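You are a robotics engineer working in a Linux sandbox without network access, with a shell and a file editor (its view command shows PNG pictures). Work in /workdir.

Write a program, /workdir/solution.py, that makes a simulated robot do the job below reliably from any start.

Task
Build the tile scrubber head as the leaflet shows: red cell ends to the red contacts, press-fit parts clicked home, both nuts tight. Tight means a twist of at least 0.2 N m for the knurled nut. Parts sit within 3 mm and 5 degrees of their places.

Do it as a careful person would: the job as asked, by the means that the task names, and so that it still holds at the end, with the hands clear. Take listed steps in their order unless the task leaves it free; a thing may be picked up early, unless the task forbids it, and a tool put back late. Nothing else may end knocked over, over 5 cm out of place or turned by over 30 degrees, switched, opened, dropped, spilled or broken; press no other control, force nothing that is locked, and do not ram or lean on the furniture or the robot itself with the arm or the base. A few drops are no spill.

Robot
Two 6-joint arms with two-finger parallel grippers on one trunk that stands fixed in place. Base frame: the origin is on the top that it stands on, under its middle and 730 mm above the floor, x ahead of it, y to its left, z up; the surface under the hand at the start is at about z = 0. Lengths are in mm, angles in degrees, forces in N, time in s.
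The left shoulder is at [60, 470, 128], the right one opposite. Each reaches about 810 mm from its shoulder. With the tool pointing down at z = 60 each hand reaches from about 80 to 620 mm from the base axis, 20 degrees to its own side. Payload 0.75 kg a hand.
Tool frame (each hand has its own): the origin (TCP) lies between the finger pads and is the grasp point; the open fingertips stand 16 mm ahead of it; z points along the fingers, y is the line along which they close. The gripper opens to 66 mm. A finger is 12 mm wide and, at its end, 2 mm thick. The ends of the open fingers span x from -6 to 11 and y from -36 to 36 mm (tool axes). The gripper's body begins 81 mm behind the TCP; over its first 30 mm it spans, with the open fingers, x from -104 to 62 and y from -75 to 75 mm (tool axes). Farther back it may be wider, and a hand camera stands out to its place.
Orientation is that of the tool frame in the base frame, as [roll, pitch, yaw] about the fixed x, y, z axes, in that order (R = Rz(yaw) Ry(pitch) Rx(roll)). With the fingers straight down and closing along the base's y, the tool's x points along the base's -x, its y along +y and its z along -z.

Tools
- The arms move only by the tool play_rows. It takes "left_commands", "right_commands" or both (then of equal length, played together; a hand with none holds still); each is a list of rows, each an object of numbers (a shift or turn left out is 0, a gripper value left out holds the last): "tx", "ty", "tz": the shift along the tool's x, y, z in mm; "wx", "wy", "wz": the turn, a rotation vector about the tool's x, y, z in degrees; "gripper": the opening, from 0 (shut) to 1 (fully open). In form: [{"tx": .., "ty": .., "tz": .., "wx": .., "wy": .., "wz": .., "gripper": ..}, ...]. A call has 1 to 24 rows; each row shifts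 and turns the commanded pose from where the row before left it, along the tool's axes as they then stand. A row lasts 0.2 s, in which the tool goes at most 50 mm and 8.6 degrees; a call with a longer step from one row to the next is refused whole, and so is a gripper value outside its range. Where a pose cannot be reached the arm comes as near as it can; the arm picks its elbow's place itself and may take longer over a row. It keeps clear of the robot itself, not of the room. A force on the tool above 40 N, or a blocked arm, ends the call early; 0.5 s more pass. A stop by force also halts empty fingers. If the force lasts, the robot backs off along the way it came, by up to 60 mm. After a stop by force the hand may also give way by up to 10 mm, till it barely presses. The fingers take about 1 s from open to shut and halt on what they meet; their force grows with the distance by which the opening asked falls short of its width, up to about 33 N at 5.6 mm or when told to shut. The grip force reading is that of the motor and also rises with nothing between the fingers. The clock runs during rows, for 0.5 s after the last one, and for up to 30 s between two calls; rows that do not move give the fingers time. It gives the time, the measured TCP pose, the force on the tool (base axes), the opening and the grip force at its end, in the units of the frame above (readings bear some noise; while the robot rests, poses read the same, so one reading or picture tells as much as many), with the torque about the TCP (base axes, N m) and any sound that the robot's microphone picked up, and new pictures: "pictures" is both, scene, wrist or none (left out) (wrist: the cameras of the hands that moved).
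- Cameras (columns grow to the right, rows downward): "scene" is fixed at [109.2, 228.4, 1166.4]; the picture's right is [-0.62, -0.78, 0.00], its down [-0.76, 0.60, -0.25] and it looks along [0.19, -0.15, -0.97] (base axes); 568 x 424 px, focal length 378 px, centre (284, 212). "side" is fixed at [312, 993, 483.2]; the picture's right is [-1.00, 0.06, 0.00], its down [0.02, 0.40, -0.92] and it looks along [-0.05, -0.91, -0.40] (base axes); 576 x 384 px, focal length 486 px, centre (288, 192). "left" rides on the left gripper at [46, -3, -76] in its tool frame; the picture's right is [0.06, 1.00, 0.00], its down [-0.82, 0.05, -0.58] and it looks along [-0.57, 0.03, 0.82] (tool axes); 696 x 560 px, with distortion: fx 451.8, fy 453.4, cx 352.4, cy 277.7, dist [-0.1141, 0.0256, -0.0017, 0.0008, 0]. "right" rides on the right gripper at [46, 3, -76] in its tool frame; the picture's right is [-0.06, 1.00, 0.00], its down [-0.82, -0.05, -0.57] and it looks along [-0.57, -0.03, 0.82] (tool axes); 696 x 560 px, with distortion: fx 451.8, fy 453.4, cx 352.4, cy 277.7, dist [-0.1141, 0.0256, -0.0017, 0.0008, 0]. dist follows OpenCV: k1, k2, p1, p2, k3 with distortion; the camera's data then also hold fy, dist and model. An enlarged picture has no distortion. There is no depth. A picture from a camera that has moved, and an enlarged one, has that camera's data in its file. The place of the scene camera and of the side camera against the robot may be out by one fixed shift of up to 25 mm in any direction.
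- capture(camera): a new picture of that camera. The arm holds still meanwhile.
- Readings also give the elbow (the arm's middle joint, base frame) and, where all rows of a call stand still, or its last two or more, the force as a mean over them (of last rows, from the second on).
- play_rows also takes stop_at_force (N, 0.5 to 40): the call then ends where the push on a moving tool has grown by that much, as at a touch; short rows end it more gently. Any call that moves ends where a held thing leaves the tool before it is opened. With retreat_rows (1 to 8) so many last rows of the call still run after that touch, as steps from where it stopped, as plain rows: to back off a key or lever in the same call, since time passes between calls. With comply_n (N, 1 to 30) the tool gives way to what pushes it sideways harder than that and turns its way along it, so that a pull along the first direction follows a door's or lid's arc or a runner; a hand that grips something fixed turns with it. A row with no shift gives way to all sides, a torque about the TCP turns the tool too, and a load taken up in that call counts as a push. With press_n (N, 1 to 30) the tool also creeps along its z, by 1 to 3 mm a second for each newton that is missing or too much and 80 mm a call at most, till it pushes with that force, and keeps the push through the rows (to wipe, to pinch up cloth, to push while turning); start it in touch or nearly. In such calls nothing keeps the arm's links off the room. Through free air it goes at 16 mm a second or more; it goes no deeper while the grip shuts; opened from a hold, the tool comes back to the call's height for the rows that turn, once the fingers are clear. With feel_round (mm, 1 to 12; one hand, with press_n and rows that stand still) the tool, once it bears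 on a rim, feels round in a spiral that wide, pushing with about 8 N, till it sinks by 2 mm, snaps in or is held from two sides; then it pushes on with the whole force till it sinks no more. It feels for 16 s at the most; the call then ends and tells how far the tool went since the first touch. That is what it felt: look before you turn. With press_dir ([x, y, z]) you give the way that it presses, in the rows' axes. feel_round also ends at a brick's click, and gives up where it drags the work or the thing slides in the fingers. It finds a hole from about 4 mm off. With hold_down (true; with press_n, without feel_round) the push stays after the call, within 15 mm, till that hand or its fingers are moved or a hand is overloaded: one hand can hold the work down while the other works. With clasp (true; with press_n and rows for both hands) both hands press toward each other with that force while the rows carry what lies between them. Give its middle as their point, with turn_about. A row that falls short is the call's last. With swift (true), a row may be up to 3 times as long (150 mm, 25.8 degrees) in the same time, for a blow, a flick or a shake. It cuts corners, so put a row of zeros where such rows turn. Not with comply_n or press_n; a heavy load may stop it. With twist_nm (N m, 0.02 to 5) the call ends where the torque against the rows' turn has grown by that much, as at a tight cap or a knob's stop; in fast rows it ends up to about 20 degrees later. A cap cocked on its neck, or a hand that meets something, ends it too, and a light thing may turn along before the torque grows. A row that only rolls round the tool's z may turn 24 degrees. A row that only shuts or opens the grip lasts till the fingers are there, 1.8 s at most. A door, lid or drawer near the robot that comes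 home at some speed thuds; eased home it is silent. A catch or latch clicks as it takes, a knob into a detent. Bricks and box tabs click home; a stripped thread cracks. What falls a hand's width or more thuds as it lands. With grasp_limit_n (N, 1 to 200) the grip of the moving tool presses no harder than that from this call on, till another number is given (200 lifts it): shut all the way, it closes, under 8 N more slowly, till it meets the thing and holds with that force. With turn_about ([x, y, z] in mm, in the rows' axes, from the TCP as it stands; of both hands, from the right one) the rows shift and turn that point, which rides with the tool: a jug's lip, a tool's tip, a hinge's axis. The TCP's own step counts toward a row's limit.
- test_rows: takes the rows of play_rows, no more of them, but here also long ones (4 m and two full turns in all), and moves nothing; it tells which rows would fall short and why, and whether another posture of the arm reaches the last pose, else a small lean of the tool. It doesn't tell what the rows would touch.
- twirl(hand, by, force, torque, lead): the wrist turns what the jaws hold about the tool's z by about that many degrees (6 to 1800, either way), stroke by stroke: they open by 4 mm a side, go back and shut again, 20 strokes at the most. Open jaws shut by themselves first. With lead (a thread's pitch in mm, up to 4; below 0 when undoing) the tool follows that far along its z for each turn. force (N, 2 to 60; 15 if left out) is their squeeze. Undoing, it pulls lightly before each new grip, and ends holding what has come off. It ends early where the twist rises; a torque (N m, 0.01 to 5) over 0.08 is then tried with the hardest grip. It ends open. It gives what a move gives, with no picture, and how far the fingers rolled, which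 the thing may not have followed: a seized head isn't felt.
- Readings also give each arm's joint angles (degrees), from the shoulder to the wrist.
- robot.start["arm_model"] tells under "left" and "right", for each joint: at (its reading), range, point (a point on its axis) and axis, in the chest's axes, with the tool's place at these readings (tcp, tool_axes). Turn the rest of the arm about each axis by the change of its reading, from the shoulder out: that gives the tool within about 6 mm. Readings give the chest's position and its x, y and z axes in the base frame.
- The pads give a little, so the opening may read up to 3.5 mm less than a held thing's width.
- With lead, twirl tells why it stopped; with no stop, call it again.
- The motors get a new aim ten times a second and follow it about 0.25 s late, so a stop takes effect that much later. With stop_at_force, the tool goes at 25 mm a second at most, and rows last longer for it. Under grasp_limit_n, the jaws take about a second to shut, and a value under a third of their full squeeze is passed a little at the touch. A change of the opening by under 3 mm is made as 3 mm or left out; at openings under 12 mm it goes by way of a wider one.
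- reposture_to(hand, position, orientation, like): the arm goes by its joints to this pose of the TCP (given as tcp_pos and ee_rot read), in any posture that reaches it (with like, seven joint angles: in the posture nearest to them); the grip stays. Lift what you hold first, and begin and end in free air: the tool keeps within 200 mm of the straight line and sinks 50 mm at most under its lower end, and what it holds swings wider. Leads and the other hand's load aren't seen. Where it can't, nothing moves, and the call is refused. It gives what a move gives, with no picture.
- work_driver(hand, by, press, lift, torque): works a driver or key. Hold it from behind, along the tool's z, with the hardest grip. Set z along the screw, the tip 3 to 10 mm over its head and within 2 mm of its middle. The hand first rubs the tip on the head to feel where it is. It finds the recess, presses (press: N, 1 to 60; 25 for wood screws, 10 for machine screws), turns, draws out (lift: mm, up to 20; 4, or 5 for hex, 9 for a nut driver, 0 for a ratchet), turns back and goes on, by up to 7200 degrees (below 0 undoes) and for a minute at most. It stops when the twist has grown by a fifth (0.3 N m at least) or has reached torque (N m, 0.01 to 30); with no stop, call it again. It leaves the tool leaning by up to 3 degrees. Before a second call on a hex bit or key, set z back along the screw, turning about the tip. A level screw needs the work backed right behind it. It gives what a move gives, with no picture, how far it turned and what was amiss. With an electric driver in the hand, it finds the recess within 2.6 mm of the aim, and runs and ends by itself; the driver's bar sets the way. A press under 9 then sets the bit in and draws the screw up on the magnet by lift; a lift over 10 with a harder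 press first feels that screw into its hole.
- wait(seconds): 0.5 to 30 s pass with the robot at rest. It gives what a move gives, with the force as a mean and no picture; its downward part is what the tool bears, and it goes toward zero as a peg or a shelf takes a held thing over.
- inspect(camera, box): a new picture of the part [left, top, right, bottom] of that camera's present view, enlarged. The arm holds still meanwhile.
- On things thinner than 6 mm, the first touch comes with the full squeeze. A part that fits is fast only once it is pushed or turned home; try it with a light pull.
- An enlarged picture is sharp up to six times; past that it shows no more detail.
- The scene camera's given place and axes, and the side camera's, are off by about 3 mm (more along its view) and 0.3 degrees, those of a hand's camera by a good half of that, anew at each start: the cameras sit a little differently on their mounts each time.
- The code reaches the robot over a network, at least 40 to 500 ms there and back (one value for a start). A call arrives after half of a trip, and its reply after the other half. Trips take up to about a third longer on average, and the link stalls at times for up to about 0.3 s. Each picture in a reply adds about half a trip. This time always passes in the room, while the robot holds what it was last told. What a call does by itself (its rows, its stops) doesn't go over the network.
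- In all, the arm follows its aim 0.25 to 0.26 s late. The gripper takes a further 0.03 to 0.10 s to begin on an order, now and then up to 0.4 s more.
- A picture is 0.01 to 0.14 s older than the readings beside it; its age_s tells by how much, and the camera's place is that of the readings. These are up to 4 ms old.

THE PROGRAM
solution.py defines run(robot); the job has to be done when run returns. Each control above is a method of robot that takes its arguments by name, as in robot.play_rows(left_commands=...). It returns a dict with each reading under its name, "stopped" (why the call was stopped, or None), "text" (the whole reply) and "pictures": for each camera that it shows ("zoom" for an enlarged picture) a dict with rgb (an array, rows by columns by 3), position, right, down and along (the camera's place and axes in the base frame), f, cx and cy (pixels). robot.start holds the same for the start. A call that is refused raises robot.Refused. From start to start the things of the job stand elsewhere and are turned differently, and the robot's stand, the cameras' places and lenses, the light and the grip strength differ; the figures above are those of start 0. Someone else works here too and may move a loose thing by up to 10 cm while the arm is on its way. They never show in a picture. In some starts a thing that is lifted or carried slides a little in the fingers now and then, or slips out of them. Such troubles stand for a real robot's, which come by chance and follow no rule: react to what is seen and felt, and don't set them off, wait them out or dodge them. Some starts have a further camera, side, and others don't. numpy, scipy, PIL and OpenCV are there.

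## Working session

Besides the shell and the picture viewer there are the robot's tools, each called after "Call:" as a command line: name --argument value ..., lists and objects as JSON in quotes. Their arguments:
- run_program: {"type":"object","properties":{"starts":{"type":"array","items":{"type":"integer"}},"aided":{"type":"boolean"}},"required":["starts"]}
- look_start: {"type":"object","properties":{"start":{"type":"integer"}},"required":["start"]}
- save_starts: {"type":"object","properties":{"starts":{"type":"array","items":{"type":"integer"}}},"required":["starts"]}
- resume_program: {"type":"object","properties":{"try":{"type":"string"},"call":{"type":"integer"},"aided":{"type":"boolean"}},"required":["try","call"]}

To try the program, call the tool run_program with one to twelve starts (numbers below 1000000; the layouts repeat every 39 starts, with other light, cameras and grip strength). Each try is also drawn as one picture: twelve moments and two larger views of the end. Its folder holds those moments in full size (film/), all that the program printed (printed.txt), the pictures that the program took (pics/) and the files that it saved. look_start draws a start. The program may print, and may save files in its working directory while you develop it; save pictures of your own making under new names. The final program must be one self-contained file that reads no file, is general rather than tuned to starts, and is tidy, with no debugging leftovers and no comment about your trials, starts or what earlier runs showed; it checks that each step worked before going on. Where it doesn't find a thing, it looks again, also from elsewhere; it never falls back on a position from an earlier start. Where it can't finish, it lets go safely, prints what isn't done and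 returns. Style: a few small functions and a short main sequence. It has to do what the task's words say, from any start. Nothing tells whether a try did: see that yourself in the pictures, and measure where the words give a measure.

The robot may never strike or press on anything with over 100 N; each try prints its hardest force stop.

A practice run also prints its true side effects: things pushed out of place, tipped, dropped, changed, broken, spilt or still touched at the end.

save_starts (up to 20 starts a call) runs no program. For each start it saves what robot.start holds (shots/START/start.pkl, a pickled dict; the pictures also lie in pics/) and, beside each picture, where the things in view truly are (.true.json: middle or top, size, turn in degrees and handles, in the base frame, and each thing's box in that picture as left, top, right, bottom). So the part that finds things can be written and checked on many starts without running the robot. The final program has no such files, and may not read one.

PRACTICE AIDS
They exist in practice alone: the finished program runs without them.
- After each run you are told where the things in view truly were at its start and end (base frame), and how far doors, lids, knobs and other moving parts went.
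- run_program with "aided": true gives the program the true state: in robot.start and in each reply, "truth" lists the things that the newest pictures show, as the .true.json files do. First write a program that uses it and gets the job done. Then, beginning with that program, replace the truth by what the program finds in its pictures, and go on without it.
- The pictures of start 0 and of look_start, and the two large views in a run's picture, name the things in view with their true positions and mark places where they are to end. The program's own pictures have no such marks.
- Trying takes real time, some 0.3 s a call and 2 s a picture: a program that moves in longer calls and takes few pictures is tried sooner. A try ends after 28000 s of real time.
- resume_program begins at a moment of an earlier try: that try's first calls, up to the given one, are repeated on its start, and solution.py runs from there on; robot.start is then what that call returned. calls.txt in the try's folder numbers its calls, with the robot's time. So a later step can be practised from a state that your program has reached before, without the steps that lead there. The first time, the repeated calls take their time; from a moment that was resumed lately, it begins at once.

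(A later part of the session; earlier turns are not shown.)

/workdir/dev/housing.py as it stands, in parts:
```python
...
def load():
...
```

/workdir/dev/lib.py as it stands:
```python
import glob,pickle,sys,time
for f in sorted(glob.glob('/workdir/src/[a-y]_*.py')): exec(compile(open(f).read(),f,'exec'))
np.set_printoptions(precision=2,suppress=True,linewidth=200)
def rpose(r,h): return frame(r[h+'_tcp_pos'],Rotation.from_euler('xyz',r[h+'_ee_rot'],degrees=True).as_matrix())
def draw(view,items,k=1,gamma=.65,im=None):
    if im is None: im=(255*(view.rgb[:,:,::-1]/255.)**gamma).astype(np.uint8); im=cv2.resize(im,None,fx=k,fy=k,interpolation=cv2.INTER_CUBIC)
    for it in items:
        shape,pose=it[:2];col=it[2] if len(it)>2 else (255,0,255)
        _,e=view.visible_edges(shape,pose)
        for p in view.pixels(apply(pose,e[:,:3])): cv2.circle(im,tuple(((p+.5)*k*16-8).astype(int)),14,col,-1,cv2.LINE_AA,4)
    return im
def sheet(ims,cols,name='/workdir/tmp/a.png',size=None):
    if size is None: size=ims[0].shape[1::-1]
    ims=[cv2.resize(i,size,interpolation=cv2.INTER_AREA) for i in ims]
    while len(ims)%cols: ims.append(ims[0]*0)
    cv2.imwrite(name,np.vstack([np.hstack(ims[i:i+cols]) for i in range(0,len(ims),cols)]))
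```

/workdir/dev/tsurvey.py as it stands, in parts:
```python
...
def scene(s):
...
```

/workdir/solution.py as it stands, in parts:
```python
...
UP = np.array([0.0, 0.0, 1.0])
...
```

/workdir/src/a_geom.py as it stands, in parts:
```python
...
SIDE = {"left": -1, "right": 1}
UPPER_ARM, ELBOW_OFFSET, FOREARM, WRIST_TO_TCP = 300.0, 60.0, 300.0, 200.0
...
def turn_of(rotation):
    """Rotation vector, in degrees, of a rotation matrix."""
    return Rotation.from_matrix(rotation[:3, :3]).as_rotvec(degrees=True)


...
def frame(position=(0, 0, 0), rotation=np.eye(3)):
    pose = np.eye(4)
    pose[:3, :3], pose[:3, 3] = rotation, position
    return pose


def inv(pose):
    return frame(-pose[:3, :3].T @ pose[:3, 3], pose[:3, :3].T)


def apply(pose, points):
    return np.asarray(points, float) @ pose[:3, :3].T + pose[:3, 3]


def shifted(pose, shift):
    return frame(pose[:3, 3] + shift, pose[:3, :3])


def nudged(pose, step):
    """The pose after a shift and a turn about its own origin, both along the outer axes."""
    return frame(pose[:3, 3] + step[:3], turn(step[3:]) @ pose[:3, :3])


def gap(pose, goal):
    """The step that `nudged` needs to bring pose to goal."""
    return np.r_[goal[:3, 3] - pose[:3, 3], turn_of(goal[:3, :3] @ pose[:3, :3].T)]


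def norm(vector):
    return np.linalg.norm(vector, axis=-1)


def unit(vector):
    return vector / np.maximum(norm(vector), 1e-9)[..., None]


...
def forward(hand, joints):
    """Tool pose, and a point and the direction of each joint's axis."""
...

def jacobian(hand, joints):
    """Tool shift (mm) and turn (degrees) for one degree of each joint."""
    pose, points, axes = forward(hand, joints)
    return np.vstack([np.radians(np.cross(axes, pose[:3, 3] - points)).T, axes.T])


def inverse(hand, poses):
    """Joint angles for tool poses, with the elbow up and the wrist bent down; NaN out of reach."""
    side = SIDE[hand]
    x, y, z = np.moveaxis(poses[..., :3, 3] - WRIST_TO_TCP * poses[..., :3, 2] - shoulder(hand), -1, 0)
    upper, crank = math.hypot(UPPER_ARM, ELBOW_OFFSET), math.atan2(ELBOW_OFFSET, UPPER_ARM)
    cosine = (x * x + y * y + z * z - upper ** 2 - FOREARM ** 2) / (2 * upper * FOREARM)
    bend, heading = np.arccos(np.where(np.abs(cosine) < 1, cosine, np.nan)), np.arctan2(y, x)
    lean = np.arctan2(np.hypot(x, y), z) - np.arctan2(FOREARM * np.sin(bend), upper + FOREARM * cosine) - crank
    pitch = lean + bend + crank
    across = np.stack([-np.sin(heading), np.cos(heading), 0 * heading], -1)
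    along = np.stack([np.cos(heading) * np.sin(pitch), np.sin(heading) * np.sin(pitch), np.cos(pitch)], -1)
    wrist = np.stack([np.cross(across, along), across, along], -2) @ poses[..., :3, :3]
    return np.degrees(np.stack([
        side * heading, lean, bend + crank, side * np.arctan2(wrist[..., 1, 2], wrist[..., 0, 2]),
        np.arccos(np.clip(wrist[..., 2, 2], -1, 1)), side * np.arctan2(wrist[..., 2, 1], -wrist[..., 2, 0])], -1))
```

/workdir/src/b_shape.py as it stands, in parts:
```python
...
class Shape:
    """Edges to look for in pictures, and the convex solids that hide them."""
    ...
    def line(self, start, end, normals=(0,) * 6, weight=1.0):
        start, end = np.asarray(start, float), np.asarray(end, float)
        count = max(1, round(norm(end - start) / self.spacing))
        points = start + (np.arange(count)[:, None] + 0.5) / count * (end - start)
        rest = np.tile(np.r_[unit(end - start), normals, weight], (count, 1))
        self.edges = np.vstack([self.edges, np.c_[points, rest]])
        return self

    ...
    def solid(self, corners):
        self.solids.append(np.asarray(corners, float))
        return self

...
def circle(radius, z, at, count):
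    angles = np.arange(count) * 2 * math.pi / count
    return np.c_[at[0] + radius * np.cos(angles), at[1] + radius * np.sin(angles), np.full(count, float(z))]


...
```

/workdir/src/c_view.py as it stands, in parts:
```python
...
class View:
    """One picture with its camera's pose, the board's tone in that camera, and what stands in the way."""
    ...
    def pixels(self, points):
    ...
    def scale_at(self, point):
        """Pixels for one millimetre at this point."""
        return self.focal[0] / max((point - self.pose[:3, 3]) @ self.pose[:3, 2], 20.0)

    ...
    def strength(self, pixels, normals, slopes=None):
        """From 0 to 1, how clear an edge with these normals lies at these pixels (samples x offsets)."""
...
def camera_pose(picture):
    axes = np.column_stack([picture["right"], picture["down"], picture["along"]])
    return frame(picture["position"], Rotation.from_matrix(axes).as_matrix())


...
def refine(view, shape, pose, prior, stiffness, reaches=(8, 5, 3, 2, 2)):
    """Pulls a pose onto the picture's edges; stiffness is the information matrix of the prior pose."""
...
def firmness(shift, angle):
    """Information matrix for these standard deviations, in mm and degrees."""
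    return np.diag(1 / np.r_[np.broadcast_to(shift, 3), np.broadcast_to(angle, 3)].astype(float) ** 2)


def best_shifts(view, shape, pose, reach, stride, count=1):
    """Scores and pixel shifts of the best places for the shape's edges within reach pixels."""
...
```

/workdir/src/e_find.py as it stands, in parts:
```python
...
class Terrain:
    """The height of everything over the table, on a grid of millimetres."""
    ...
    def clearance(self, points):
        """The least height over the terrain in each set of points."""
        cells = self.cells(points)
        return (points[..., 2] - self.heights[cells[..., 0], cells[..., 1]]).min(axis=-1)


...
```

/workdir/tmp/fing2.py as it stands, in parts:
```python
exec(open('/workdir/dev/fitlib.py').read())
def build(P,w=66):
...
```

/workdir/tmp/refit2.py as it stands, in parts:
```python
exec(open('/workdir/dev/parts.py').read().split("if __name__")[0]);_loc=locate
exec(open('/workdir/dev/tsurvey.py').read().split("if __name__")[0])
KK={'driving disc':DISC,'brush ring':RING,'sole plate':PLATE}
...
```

View /workdir/tmp/a.png

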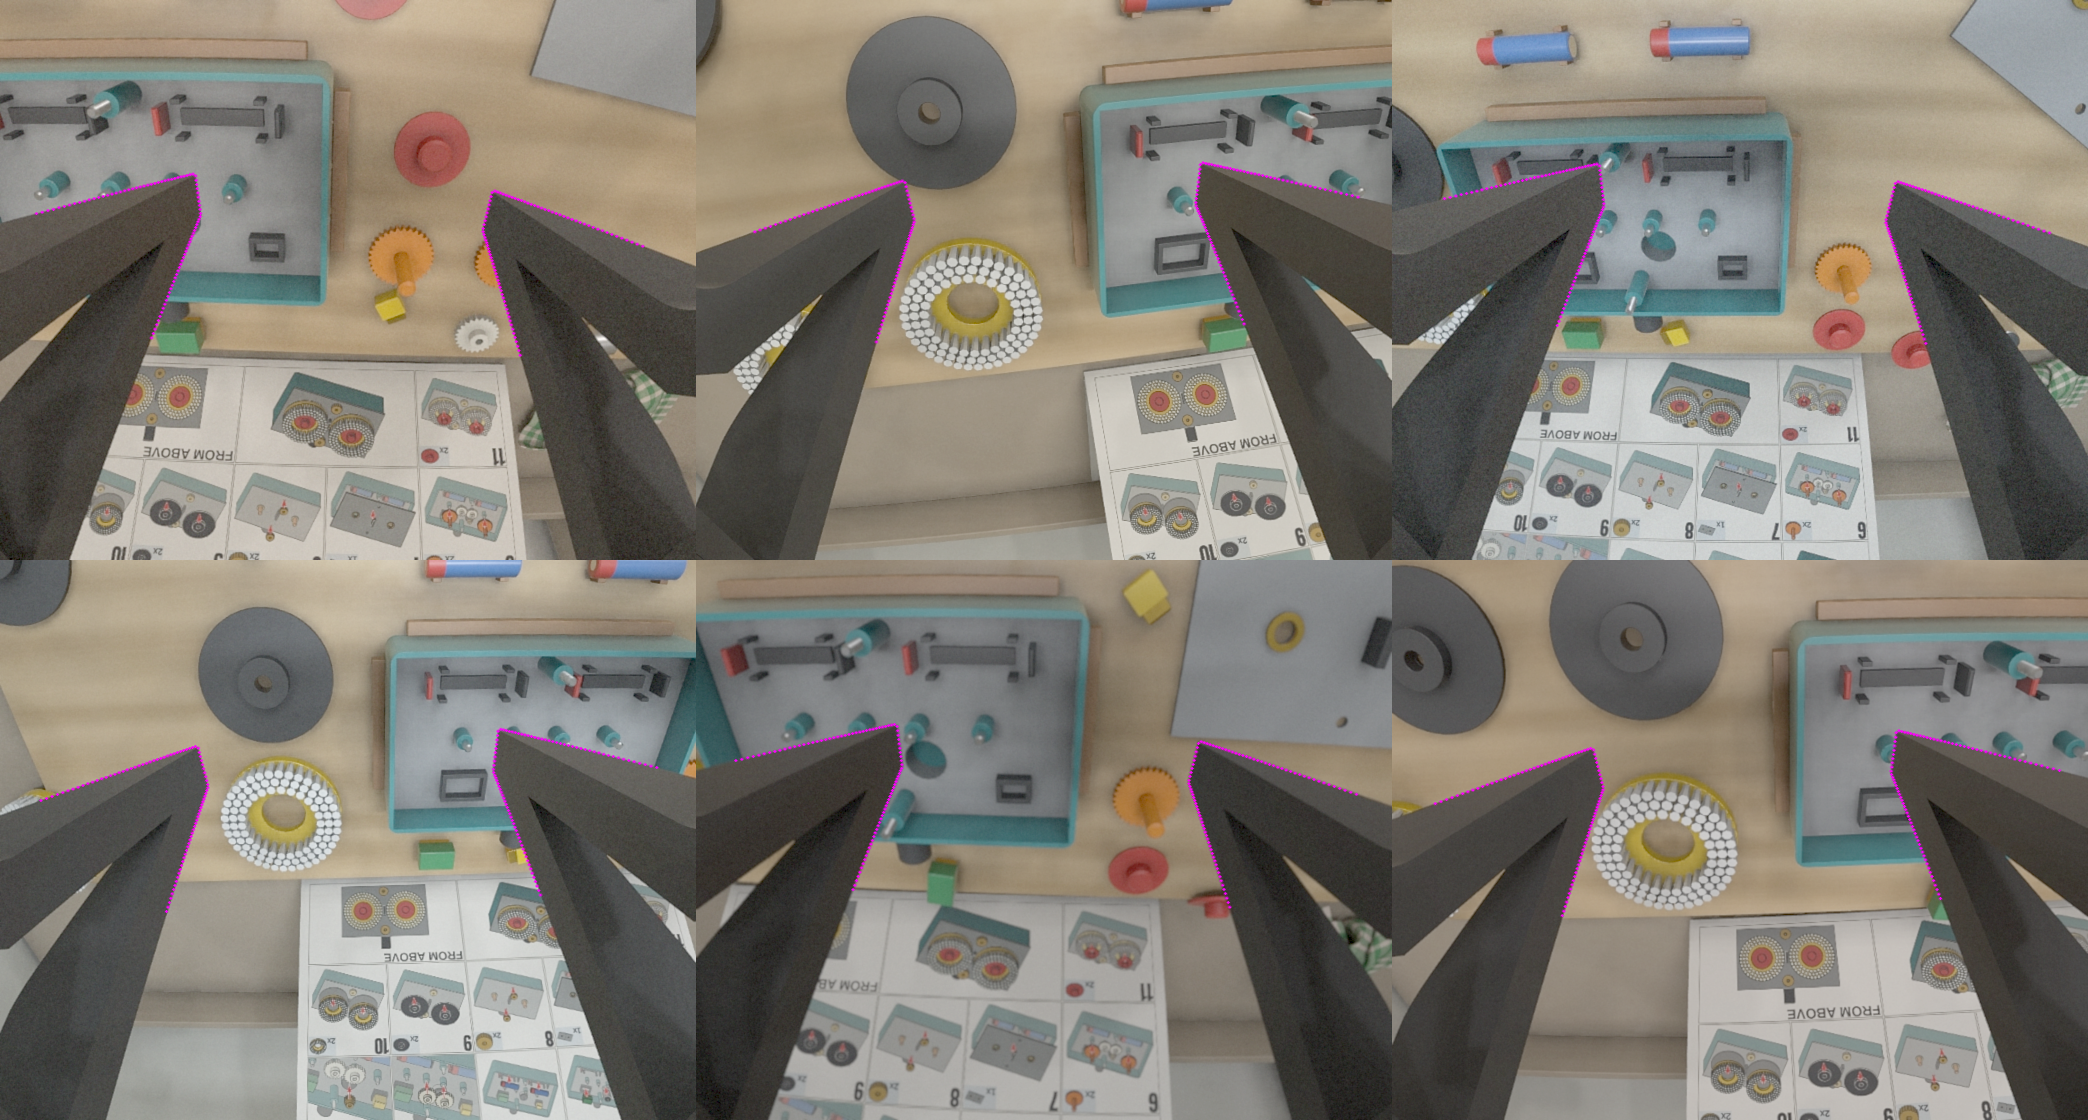

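```bash
cd /workdir
cat > tmp/board.py <<'E'
import sys;sys.argv=sys.argv[:1]
exec(open('/workdir/dev/fitlib.py').read())
src=open('/workdir/dev/tsurvey.py').read();exec(src[src.index('lay='):src.index('ORDER')])
ims=[]
for s in range(10):
    v,truth,H=scene(s);out=[]
    for name,a,b in (('x-',(-160,-300,0),(-160,300,0)),('x+',(170,-440,0),(170,440,0)),('y-',(-150,-460,0),(150,-460,0)),('y+',(-150,450,0),(150,450,0))):
        a,b=np.array(a,float),np.array(b,float);n=np.cross(unit(b-a),UP);n=np.abs(n);offs=np.arange(-14,14,.25)
        pts=a+(b-a)*np.linspace(0,1,120)[:,None];px=v.pixels(pts[:,None]+offs[:,None]*n);nr=unit(v.pixels(pts+unit(b-a))-v.pixels(pts))[:,::-1]*[1,-1]
        prof=v.strength(px,nr).mean(0);pk=[i for i in range(1,len(offs)-1) if prof[i]>prof[i-1] and prof[i]>=prof[i+1] and prof[i]>.12]
        out.append(name+' '+' '.join('%.1f(%.2f)'%(a@n+offs[i],prof[i]) for i in pk))
    print(s,H[:2,3],' | '.join(out))
    if s<3:
        X,Y=np.meshgrid(np.arange(-150,110,1/3.),np.arange(160,-160,-1/3.),indexing='ij');px=v.pixels(np.stack([X,Y,X*0+14],-1)).astype(np.float32)[::-1]
        im=cv2.remap(draw(v,[]),px,None,cv2.INTER_CUBIC)
        for x in range(-140,110,20): cv2.putText(im,str(x),(0,int((110-x)*3)+4),0,.4,(0,0,0));cv2.line(im,(35,int((110-x)*3)),(50,int((110-x)*3)),(0,0,0))
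        for y in range(-140,160,20): cv2.putText(im,str(y),(int((160-y)*3)-10,12),0,.4,(0,0,0));cv2.line(im,(int((160-y)*3),15),(int((160-y)*3),30),(0,0,0))
        ims.append(im)
sheet(ims[:2],2)
E
python3 tmp/board.py
```

```text
0 [400.   0.] x- -166.2(0.16) -161.5(0.67) -159.8(0.73) | x+ 156.2(0.15) 158.8(0.13) 160.0(0.13) 160.8(0.13) 161.5(0.12) 168.5(0.79) 172.5(0.17) 173.0(0.17) 174.0(0.19) 181.8(0.25) | y- -448.5(0.78) | y+ 448.8(0.55) 452.2(0.26)
1 [400. -50.] x- -165.5(0.17) -162.0(0.67) -160.0(0.75) | x+ 168.5(0.79) 175.5(0.27) 177.8(0.12) 179.5(0.33) 180.5(0.29) | y- -473.2(0.13) -470.2(0.13) -467.0(0.19) -464.8(0.15) -464.2(0.14) -461.2(0.18) -460.8(0.18) -460.0(0.18) -456.5(0.24) -453.0(0.15) -448.2(0.51) | y+ 449.5(0.46) 452.5(0.31)
2 [400.   0.] x- -172.0(0.14) -171.5(0.14) -163.5(0.19) -159.5(0.80) | x+ 157.2(0.18) 161.0(0.13) 168.8(0.81) 177.8(0.36) 179.5(0.37) 182.8(0.26) 183.5(0.26) | y- -468.2(0.13) -467.5(0.14) -464.0(0.12) -463.2(0.12) -462.0(0.15) -461.0(0.15) -460.0(0.15) -459.0(0.16) -457.0(0.13) -456.0(0.12) -455.0(0.14) -452.2(0.27) -451.5(0.28) -447.5(0.65) | y+ 449.5(0.74) 454.5(0.15) 455.2(0.15)
3 [400.   0.] x- -166.0(0.24) -162.0(0.67) -160.0(0.75) | x+ 156.8(0.16) 161.0(0.17) 163.8(0.12) 168.5(0.77) 175.0(0.38) 177.0(0.36) 181.5(0.24) 182.5(0.23) | y- -454.2(0.13) -448.8(0.80) | y+ 448.8(0.74) 452.5(0.32)
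4 [400.   0.] x- -166.0(0.17) -161.8(0.72) -160.0(0.78) | x+ 156.5(0.14) 161.0(0.16) 168.2(0.80) 173.2(0.22) 176.8(0.36) 177.2(0.36) 178.0(0.36) 178.8(0.36) 183.5(0.17) | y- -473.8(0.13) -472.8(0.15) -471.8(0.17) -471.2(0.16) -470.2(0.14) -469.8(0.14) -469.2(0.14) -454.5(0.32) -454.0(0.32) -453.5(0.32) -449.0(0.52) | y+ 449.8(0.81)
5 [400.   0.] x- -165.5(0.21) -160.0(0.83) -152.2(0.14) -150.0(0.15) -149.0(0.14) | x+ 156.8(0.17) 158.8(0.14) 160.0(0.14) 161.0(0.14) 162.2(0.14) 168.5(0.77) 175.0(0.28) 181.5(0.26) | y- -455.0(0.23) -450.0(0.65) | y+ 437.5(0.17) 448.5(0.72) 452.5(0.21)
6 [400.   0.] x- -166.0(0.14) -161.8(0.68) -160.0(0.74) | x+ 156.5(0.15) 157.5(0.16) 158.8(0.14) 160.5(0.14) 161.5(0.14) 168.5(0.78) 172.5(0.18) 173.2(0.17) 174.2(0.17) 177.8(0.26) 179.0(0.26) 181.0(0.46) | y- -454.2(0.13) -449.5(0.76) | y+ 442.2(0.26) 448.0(0.72) 452.8(0.16)
7 [400. -50.] x- -165.5(0.14) -161.5(0.72) -159.8(0.82) | x+ 156.5(0.14) 159.5(0.13) 168.2(0.79) 172.5(0.50) 175.8(0.24) 177.8(0.26) 179.5(0.41) 180.5(0.32) 182.8(0.20) | y- -452.0(0.55) -448.8(0.83) | y+ 449.0(0.55)
8 [400.   0.] x- -166.2(0.25) -162.8(0.64) -160.2(0.73) | x+ 168.5(0.79) 172.2(0.50) 175.5(0.24) 179.2(0.33) 180.5(0.27) | y- -473.0(0.14) -471.0(0.17) -469.2(0.17) -467.0(0.15) -463.8(0.14) -459.0(0.13) -457.5(0.16) -455.2(0.21) -448.0(0.54) | y+ 449.5(0.74) 452.8(0.52)
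9 [400.   0.] x- -166.2(0.31) -162.2(0.75) -160.2(0.82) | x+ 168.5(0.82) 175.2(0.29) 177.2(0.13) 179.0(0.35) 180.0(0.31) | y- -473.2(0.18) -472.8(0.19) -470.2(0.20) -464.8(0.19) -463.5(0.13) -462.0(0.19) -456.2(0.15) -454.0(0.17) -453.5(0.17) -448.2(0.62) | y+ 449.5(0.42) 452.8(0.25)
```

View /workdir/tmp/a.png

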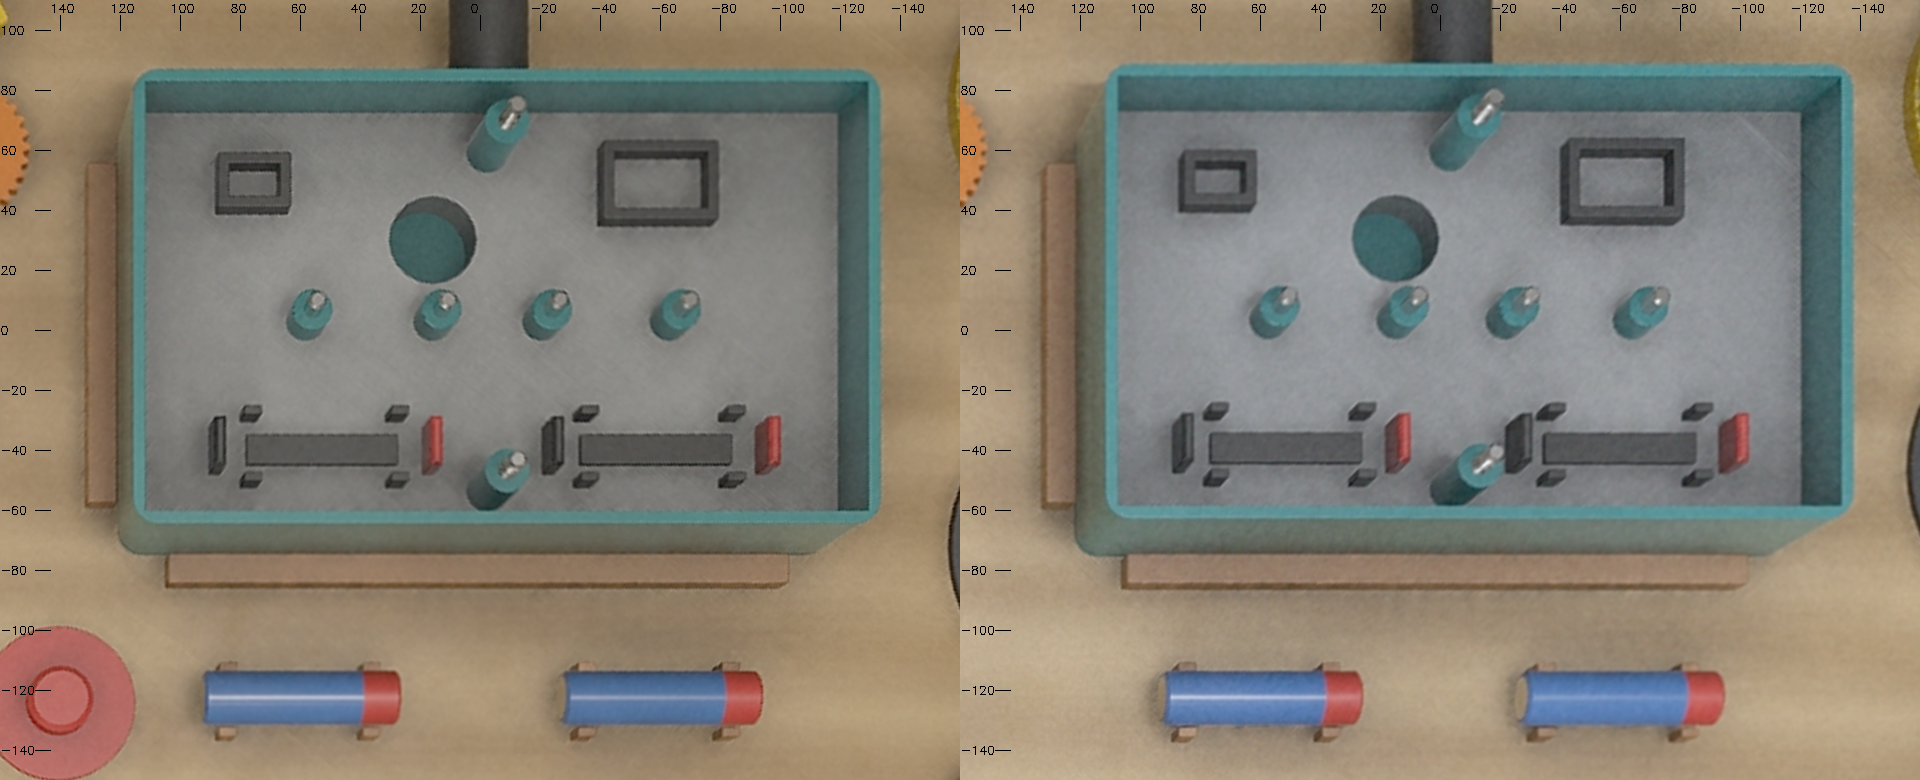

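```bash
cd /workdir; python3 - <<'E'
s=open('src/a_geom.py').read()
s=s.replace('''def jacobian(hand, joints):
    """Tool shift (mm) and turn (degrees) for one degree of each joint."""
    pose, points, axes = forward(hand, joints)
    return np.vstack([np.radians(np.cross(axes, pose[:3, 3] - points)).T, axes.T])
''','''def jacobian(hand, joints, point):
    """Shift (mm) and turn (degrees) of a point that rides with the tool, for one degree of each joint."""
    _, points, axes = forward(hand, joints)
    return np.vstack([np.radians(np.cross(axes, point - points)).T, axes.T])
''')
s=s.replace("wrist bent down; NaN out of reach.","wrist bent down; out of reach, the arm is nearly stretched.")
s=s.replace("np.arccos(np.where(np.abs(cosine) < 1, cosine, np.nan)), np.arctan2(y, x)\n","np.arccos(np.clip(cosine, -0.99, 0.99)), np.arctan2(y, x)\n")
s=s.replace("upper + FOREARM * cosine) - crank","upper + FOREARM * np.cos(bend)) - crank")
open('src/a_geom.py','w').write(s)
E
cat > src/f_arm.py <<'E'
# ---------------------------------------------------------------- the arms

OPEN, TIP, PAD = 66.0, 15.6, 3.3  # widest opening; the fingertips' place along the tool's z, and their middle along its x
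PARK = np.array([99.0, -17, 106, 0, 91, -90])
LOWEST, HIGHEST = np.array([[-60, -45, 25, -100, 25, -155], [140, 66, 150, 100, 122, 155]])
PLAY = np.array([0.15, 1.15, 0.5, 0.2, 0.45, 0.2])  # degrees by which friction keeps each joint behind its aim
STROKE = np.array([0.25, 0.8, 0.5, 0.4, 0.5, 0.5])  # degrees of travel after which it trails evenly
SPRING = np.array([6.0, 5.4, 5.0, 1.5, 1.0, 0.5])  # N m for each degree
LASTING = np.array([1, 1, 1, 3, 3, 3, 15, 15, 4.0])  # spread of the errors in the joints' zeros and the stand's place
PASSING = np.array([0.1, 0.15, 0.15, 0.25, 0.25, 0.25])  # spread of the joint errors that change with the posture
FINGER_SECTIONS = np.array([(TIP, -1.7, 8.5, 1.2), (-42, -13, 21, 21), (-45, -20, 27, 23), (-52, -24, 29, 24), (-76, -20, 20, 24)])


class Setback(Exception):
    """A step went wrong in a way that a fresh try may mend."""


def finger_shape(side):
    shape, sections = Shape(), [box((x0, x1), (0, side * thick), [z]) for z, x0, x1, thick in FINGER_SECTIONS]
    return shape.solid(sections[0] + sections[1]).solid(sum(sections[1:], []))


def fingertips(width):
    """The outline of both fingertips as the hand's camera sees it."""
    shape = Shape(1.0).solid(box((0, 1), (0, 1), (-101, -100)))
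    for side in (-1, 1):
        near, far = (8.54, side * width / 2, TIP), (-1.66, side * width / 2, TIP)
        shape.line(near, far, weight=2).line(far, (-7.7, far[1], -20)).line(near, (16.33, near[1] + side * 13.2, -20))
    return shape


def lattice(spacing, *spans):
    """Points on the surface of a box."""
    points = np.array(box(*(np.linspace(low, high, math.ceil((high - low) / spacing) + 1) for low, high in spans)))
    return points[(np.isclose(points, points.min(axis=0)) | np.isclose(points, points.max(axis=0))).any(axis=1)]


def finger_points():
    """Points round both shut fingers."""
    rims = []
    for z in (TIP, 12, 8, 4, 0, -5, -10, -16, -22, -28, -35, -45, -52, -64):
        x0, x1, thick = (np.interp(-z, -FINGER_SECTIONS[:, 0], column) for column in FINGER_SECTIONS.T[1:])
        rim = lattice(5 if z > -25 else 9, (x0, x1), (0.01, thick))
        rims += [np.c_[rim * (1, side), np.full(len(rim), z)] for side in (-1, 1)]
    return np.vstack(rims).astype(np.float32)


FINGERS, FINGER_POINTS = [finger_shape(-1), finger_shape(1)], finger_points()
BODY_POINTS = np.vstack([lattice(14, (-33, 33), (-76, 76), (-102, -74)), lattice(14, (38, 62), (-22, 22), (-96, -73)),
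                         lattice(21, (-120, -60), (-37, 37), (-138, -93)),
                         *(circle(38, z, (0, 0), 10) for z in range(-240, -110, 25))]).astype(np.float32)


def headroom(terrain, tools, points, opening=0.0):
    """The least height over the terrain of points that ride with the tool; the opening spreads them along its y."""
    tools = tools.astype(np.float32)
    spread = np.sign(points[:, 1]) * np.asarray(opening, np.float32)[..., None] / 2
    return terrain.clearance(points @ tools[..., :3, :3].swapaxes(-1, -2) + tools[..., None, :3, 3]
                             + spread[..., None] * tools[..., None, :3, 1])


def eased(count):
    return (1 - np.cos(np.linspace(0, math.pi, count + 1)[1:, None])) / 2


class Arm:
    """One arm: where its tool truly is, as pictures have shown, and how to aim its soft joints."""

    def __init__(self, robot, hand):
        self.robot, self.hand, self.side = robot, hand, SIDE[hand]
        self.origin = np.zeros(3)
        self.errors, self.spread = np.zeros(15), np.diag(np.r_[LASTING, PASSING] ** 2)
        self.joints = inverse(hand, self.read_pose(robot.start))
        self.aim, self.bias, self.way = self.joints, np.zeros(6), np.zeros(6)
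        self.load, self.hold, self.sounds = None, None, ""
        self.take(robot.start)
        self.mount = self.true_mount(robot.start["pictures"][hand])

    def read_pose(self, reply):
        return frame(reply[f"{self.hand}_tcp_pos"], Rotation.from_euler("xyz", reply[f"{self.hand}_ee_rot"], degrees=True).as_matrix())

    def take(self, reply):
        joints = inverse(self.hand, self.read_pose(reply))
        kept = np.r_[np.ones(9), np.full(6, 0.9 * math.exp(-norm(joints - self.joints) / 20))]
        self.errors = self.errors * kept
        self.spread = self.spread * np.outer(kept, kept) + np.diag((1 - kept ** 2) * np.r_[LASTING, PASSING] ** 2)
        self.reply, self.joints, self.width = reply, joints, reply[f"{self.hand}_gripper_width"]
        self.sounds += " ".join(line for line in reply["text"].splitlines() if "sound" in line or "heard" in line)

    def true_mount(self, picture):
        """The camera's pose in the tool's frame, set right by the fingertips in its picture."""
        view, tips = View(picture, inv(self.read_pose(self.reply)) @ camera_pose(picture)), fingertips(self.width)
        starts = [frame(view.pose[:3, :3] @ [*shift / view.scale_at(UP * TIP), depth])
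                  for _, shift in best_shifts(view, tips, np.eye(4), 30, 2, 4) for depth in (-3, 0, 3)]
        fit = max((refine(view, tips, start, np.eye(4), firmness(1.7, 0.15), (8, 6, 4, 3, 2)) for start in starts), key=lambda f: f.score)
        return inv(fit.pose) @ view.pose if fit.score > 0.5 else view.pose

    # -- where the tool is

    def tool(self, joints=None):
        """The tool's true pose in the world at these joint readings, or at the present ones."""
        joints = (self.joints if joints is None else joints) + self.errors[:6] + self.errors[9:]
        return shifted(forward(self.hand, joints)[0], self.errors[6:9] - self.origin)

    def solve(self, poses):
        """The joint readings at which the tool truly has these poses."""
        return inverse(self.hand, frame(self.origin - self.errors[6:9]) @ poses) - self.errors[:6] - self.errors[9:]

    def levers(self, point):
        """How each of the errors moves a point that rides with the tool."""
        joints = jacobian(self.hand, self.joints + self.errors[:6], point + self.origin - self.errors[6:9])
        return np.hstack([joints, np.eye(6, 3), joints])

    def doubt(self, pose):
        """Covariance of where a thing that truly has this pose appears to the hand's camera."""
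        levers = self.levers(pose[:3, 3])
        return levers @ self.spread @ levers.T

    def learn(self, fit, pose, spread):
        """Takes in a fit of a thing whose pose is known to within spread; gives the thing's likeliest pose."""
        levers, total = self.levers(pose[:3, 3]), self.doubt(pose) + spread
        pose = nudged(pose, spread @ np.linalg.solve(total, gap(pose, fit.pose)))
        gain, seen = self.spread @ levers.T @ np.linalg.inv(self.doubt(pose)), inv(self.tool()) @ fit.pose
        for _ in range(3):
            self.errors = self.errors + gain @ gap(self.tool() @ seen, pose)
        shrink = np.linalg.solve(fit.information @ total + np.eye(6), fit.information)
        self.spread = self.spread - self.spread @ levers.T @ shrink @ levers @ self.spread
        return pose

    def fingers(self):
        """The fingers, as screens for a view."""
        return [(shape, self.tool() @ frame((0, side * self.width / 2, 0)), 1.2) for shape, side in zip(FINGERS, (-1, 1))]

    # -- moving

    def play(self, aims, opening=None, **options):
        """Sends the aim through these joint angles; the opening is set with the first row."""
        rows, pose = [], forward(self.hand, self.aim)[0]
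        for aim in aims:
            start, step = pose, gap(pose, forward(self.hand, aim)[0])
            count = int(max(norm(step[:3]) / 49, norm(step[3:]) / 8.4)) + 1
            for index in range(count):
                last, pose = pose, nudged(start, step * (index + 1) / count)
                local = inv(last) @ pose
                rows.append(dict(zip(("tx", "ty", "tz", "wx", "wy", "wz"), map(float, [*local[:3, 3], *turn_of(local)]))))
        if opening is not None:
            rows[0]["gripper"] = float(np.clip(opening / OPEN, 0, 1))
        for first in range(0, len(rows), 24):
            self.take(self.robot.play_rows(**{f"{self.hand}_commands": rows[first:first + 24]}, **options))
            if self.reply["stopped"]:
                self.aim, self.way = self.joints, np.zeros(6)
                raise Setback(self.reply["stopped"])
        self.aim = aims[-1]

    def follow(self, path, opening=None, push=0.0, free=True):
        """Leads the joints along a path, ahead of their friction, and adds a growing downward push (N)."""
        aims, last = [], self.joints
        bearing = -math.degrees(1e-3) * self.levers(apply(self.tool(), (0, 0, TIP)))[2, :6] / SPRING
        for index, joints in enumerate(path):
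            way = np.where(np.abs(joints - last) > 0.01, np.sign(joints - last), self.way)
            if np.abs((way - self.way) * PLAY).max() > 0.35:
                aims.append(last + self.bias + PLAY * np.where(way == self.way, way, 0.8 * way))
            self.way, last = way, joints
            aims.append(joints + self.bias + PLAY * way + bearing * push * (index + 1) / len(path))
        self.play(aims, opening)
        if free:
            self.bias = np.clip(self.bias + 0.7 * (last - self.joints), -3, 3)

    def line(self, goal, stride):
        """The joint path of a straight move of the tool, with at most stride millimetres a row."""
        start = self.tool()
        step = gap(start, goal)
        shares = eased(max(2, math.ceil(1.5 * max(norm(step[:3]) / stride, norm(step[3:]) / 7))))
        return self.solve(np.array([nudged(start, step * share) for share in shares]))

    def settle(self, goal, within, point=(0, 0, TIP), tries=4):
        """Comes down on a pose with all joints sliding, till a point of the tool is that near its place."""
        for _ in range(tries):
            end, above = self.solve(np.array([goal, shifted(goal, 8 * UP)]))
            stroke = np.where(end < above, -1, 1) * np.maximum(np.abs(end - above), STROKE)
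            self.follow([*self.line(self.tool(end - stroke), 30), end - 0.6 * stroke, end - 0.2 * stroke, end])
            if norm((apply(self.tool(), point) - apply(goal, point)) * (1, 1, 0.35)) < within:
                break

    def relax(self):
        """Takes all push off the joints."""
        self.way = np.zeros(6)
        self.play([self.aim + share * (self.joints + self.bias - self.aim) for share in (0.5, 1.0)])

    def set_fingers(self, opening):
        self.play([self.aim], opening)

    def picture(self):
        self.play([self.aim], pictures="wrist")
        return self.reply["pictures"][self.hand]

    def margin(self, terrain, tools, opening):
        """The least height over the terrain of the hand and its load, at each of these tool poses."""
        heights = [headroom(terrain, tools, FINGER_POINTS, opening), headroom(terrain, tools, BODY_POINTS)]
        if self.load:
            heights.append(headroom(terrain, tools, apply(self.hold, self.load.kind.skin).astype(np.float32)))
        return np.min(heights, axis=0)

    def way_up(self, terrain, joints, opening):
        """Joint path from a pose straight up till the hand and its load are in the clear."""
        tool = self.tool(joints)
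        rise = float(np.clip(6 - self.margin(terrain, tool, opening), 0, 120))
        return [joints, *(self.solve(shifted(tool, UP * height)) for height in np.linspace(0, rise, math.ceil(rise / 8) + 1)[1:])]

    def travel(self, terrain, goal, opening=None):
        """Goes up, over and down to these joint angles, well clear of the terrain."""
        width = max(self.width, opening or 0)
        up, down = self.way_up(terrain, self.joints, self.width), self.way_up(terrain, goal, width)[::-1]
        best = None
        for lift in (0, 3, 6, 10, 15, 21, 28, 36):
            raised = np.array([0, lift, 0, 0, 0, 0])
            path, _ = self.paced([up[-1], up[-1] - raised, down[0] - raised, down[0]], 0.3)
            tools = np.array([self.tool(joints) for joints in path])
            room = np.minimum(self.margin(terrain, tools, width), self.margin(BLANKET, tools, width))
            far = [norm(tools[:, :3, 3] - tools[end, :3, 3]) + 2 * norm(path - path[end]) for end in (0, -1)]
            lack = (np.minimum(np.minimum(room[0] + 0.35 * far[0], room[-1] + 0.35 * far[1]), 22) - room).max()
            best = min(best or (1e9, None), (lack, lift))
            if lack < 1.5:
                break
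        raised = np.array([0, best[1], 0, 0, 0, 0])
        if len(up) > 1:
            self.follow(self.paced(up, 0.3)[1], free=False)
        self.follow(self.paced([self.joints, up[-1] - raised, down[0] - raised, *down], 0.95)[1], opening)

    def paced(self, corners, pace):
        """Points along a joint path at that share of the top speed: evenly spaced, and with an eased start and end."""
        corners = np.array(corners)
        dense = np.vstack([np.linspace(a, b, int(norm(b - a) / 6) + 2)[1:] for a, b in zip(corners, corners[1:])])
        dense = np.vstack([corners[:1], dense])
        tools = [forward(self.hand, joints)[0] for joints in dense]
        steps = np.array([gap(a, b) for a, b in zip(tools, tools[1:])])
        rows = np.r_[0, np.cumsum(np.maximum(norm(steps[:, :3]) / 45, norm(steps[:, 3:]) / 8.2) / pace + 1e-6)]
        speeds = np.minimum(np.arange(1, math.ceil(rows[-1]) + 3) / 2.5, 1)
        speeds = np.minimum(speeds, speeds[::-1])
        times = np.linspace(0, rows[-1], math.ceil(rows[-1]) + 1), np.cumsum(speeds) * rows[-1] / speeds.sum()
        return [np.column_stack([np.interp(t, rows, column) for column in dense.T]) for t in times]


BLANKET = Terrain([])
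BLANKET.heights[:] = 40.0
E
```

```text
(no output)
```

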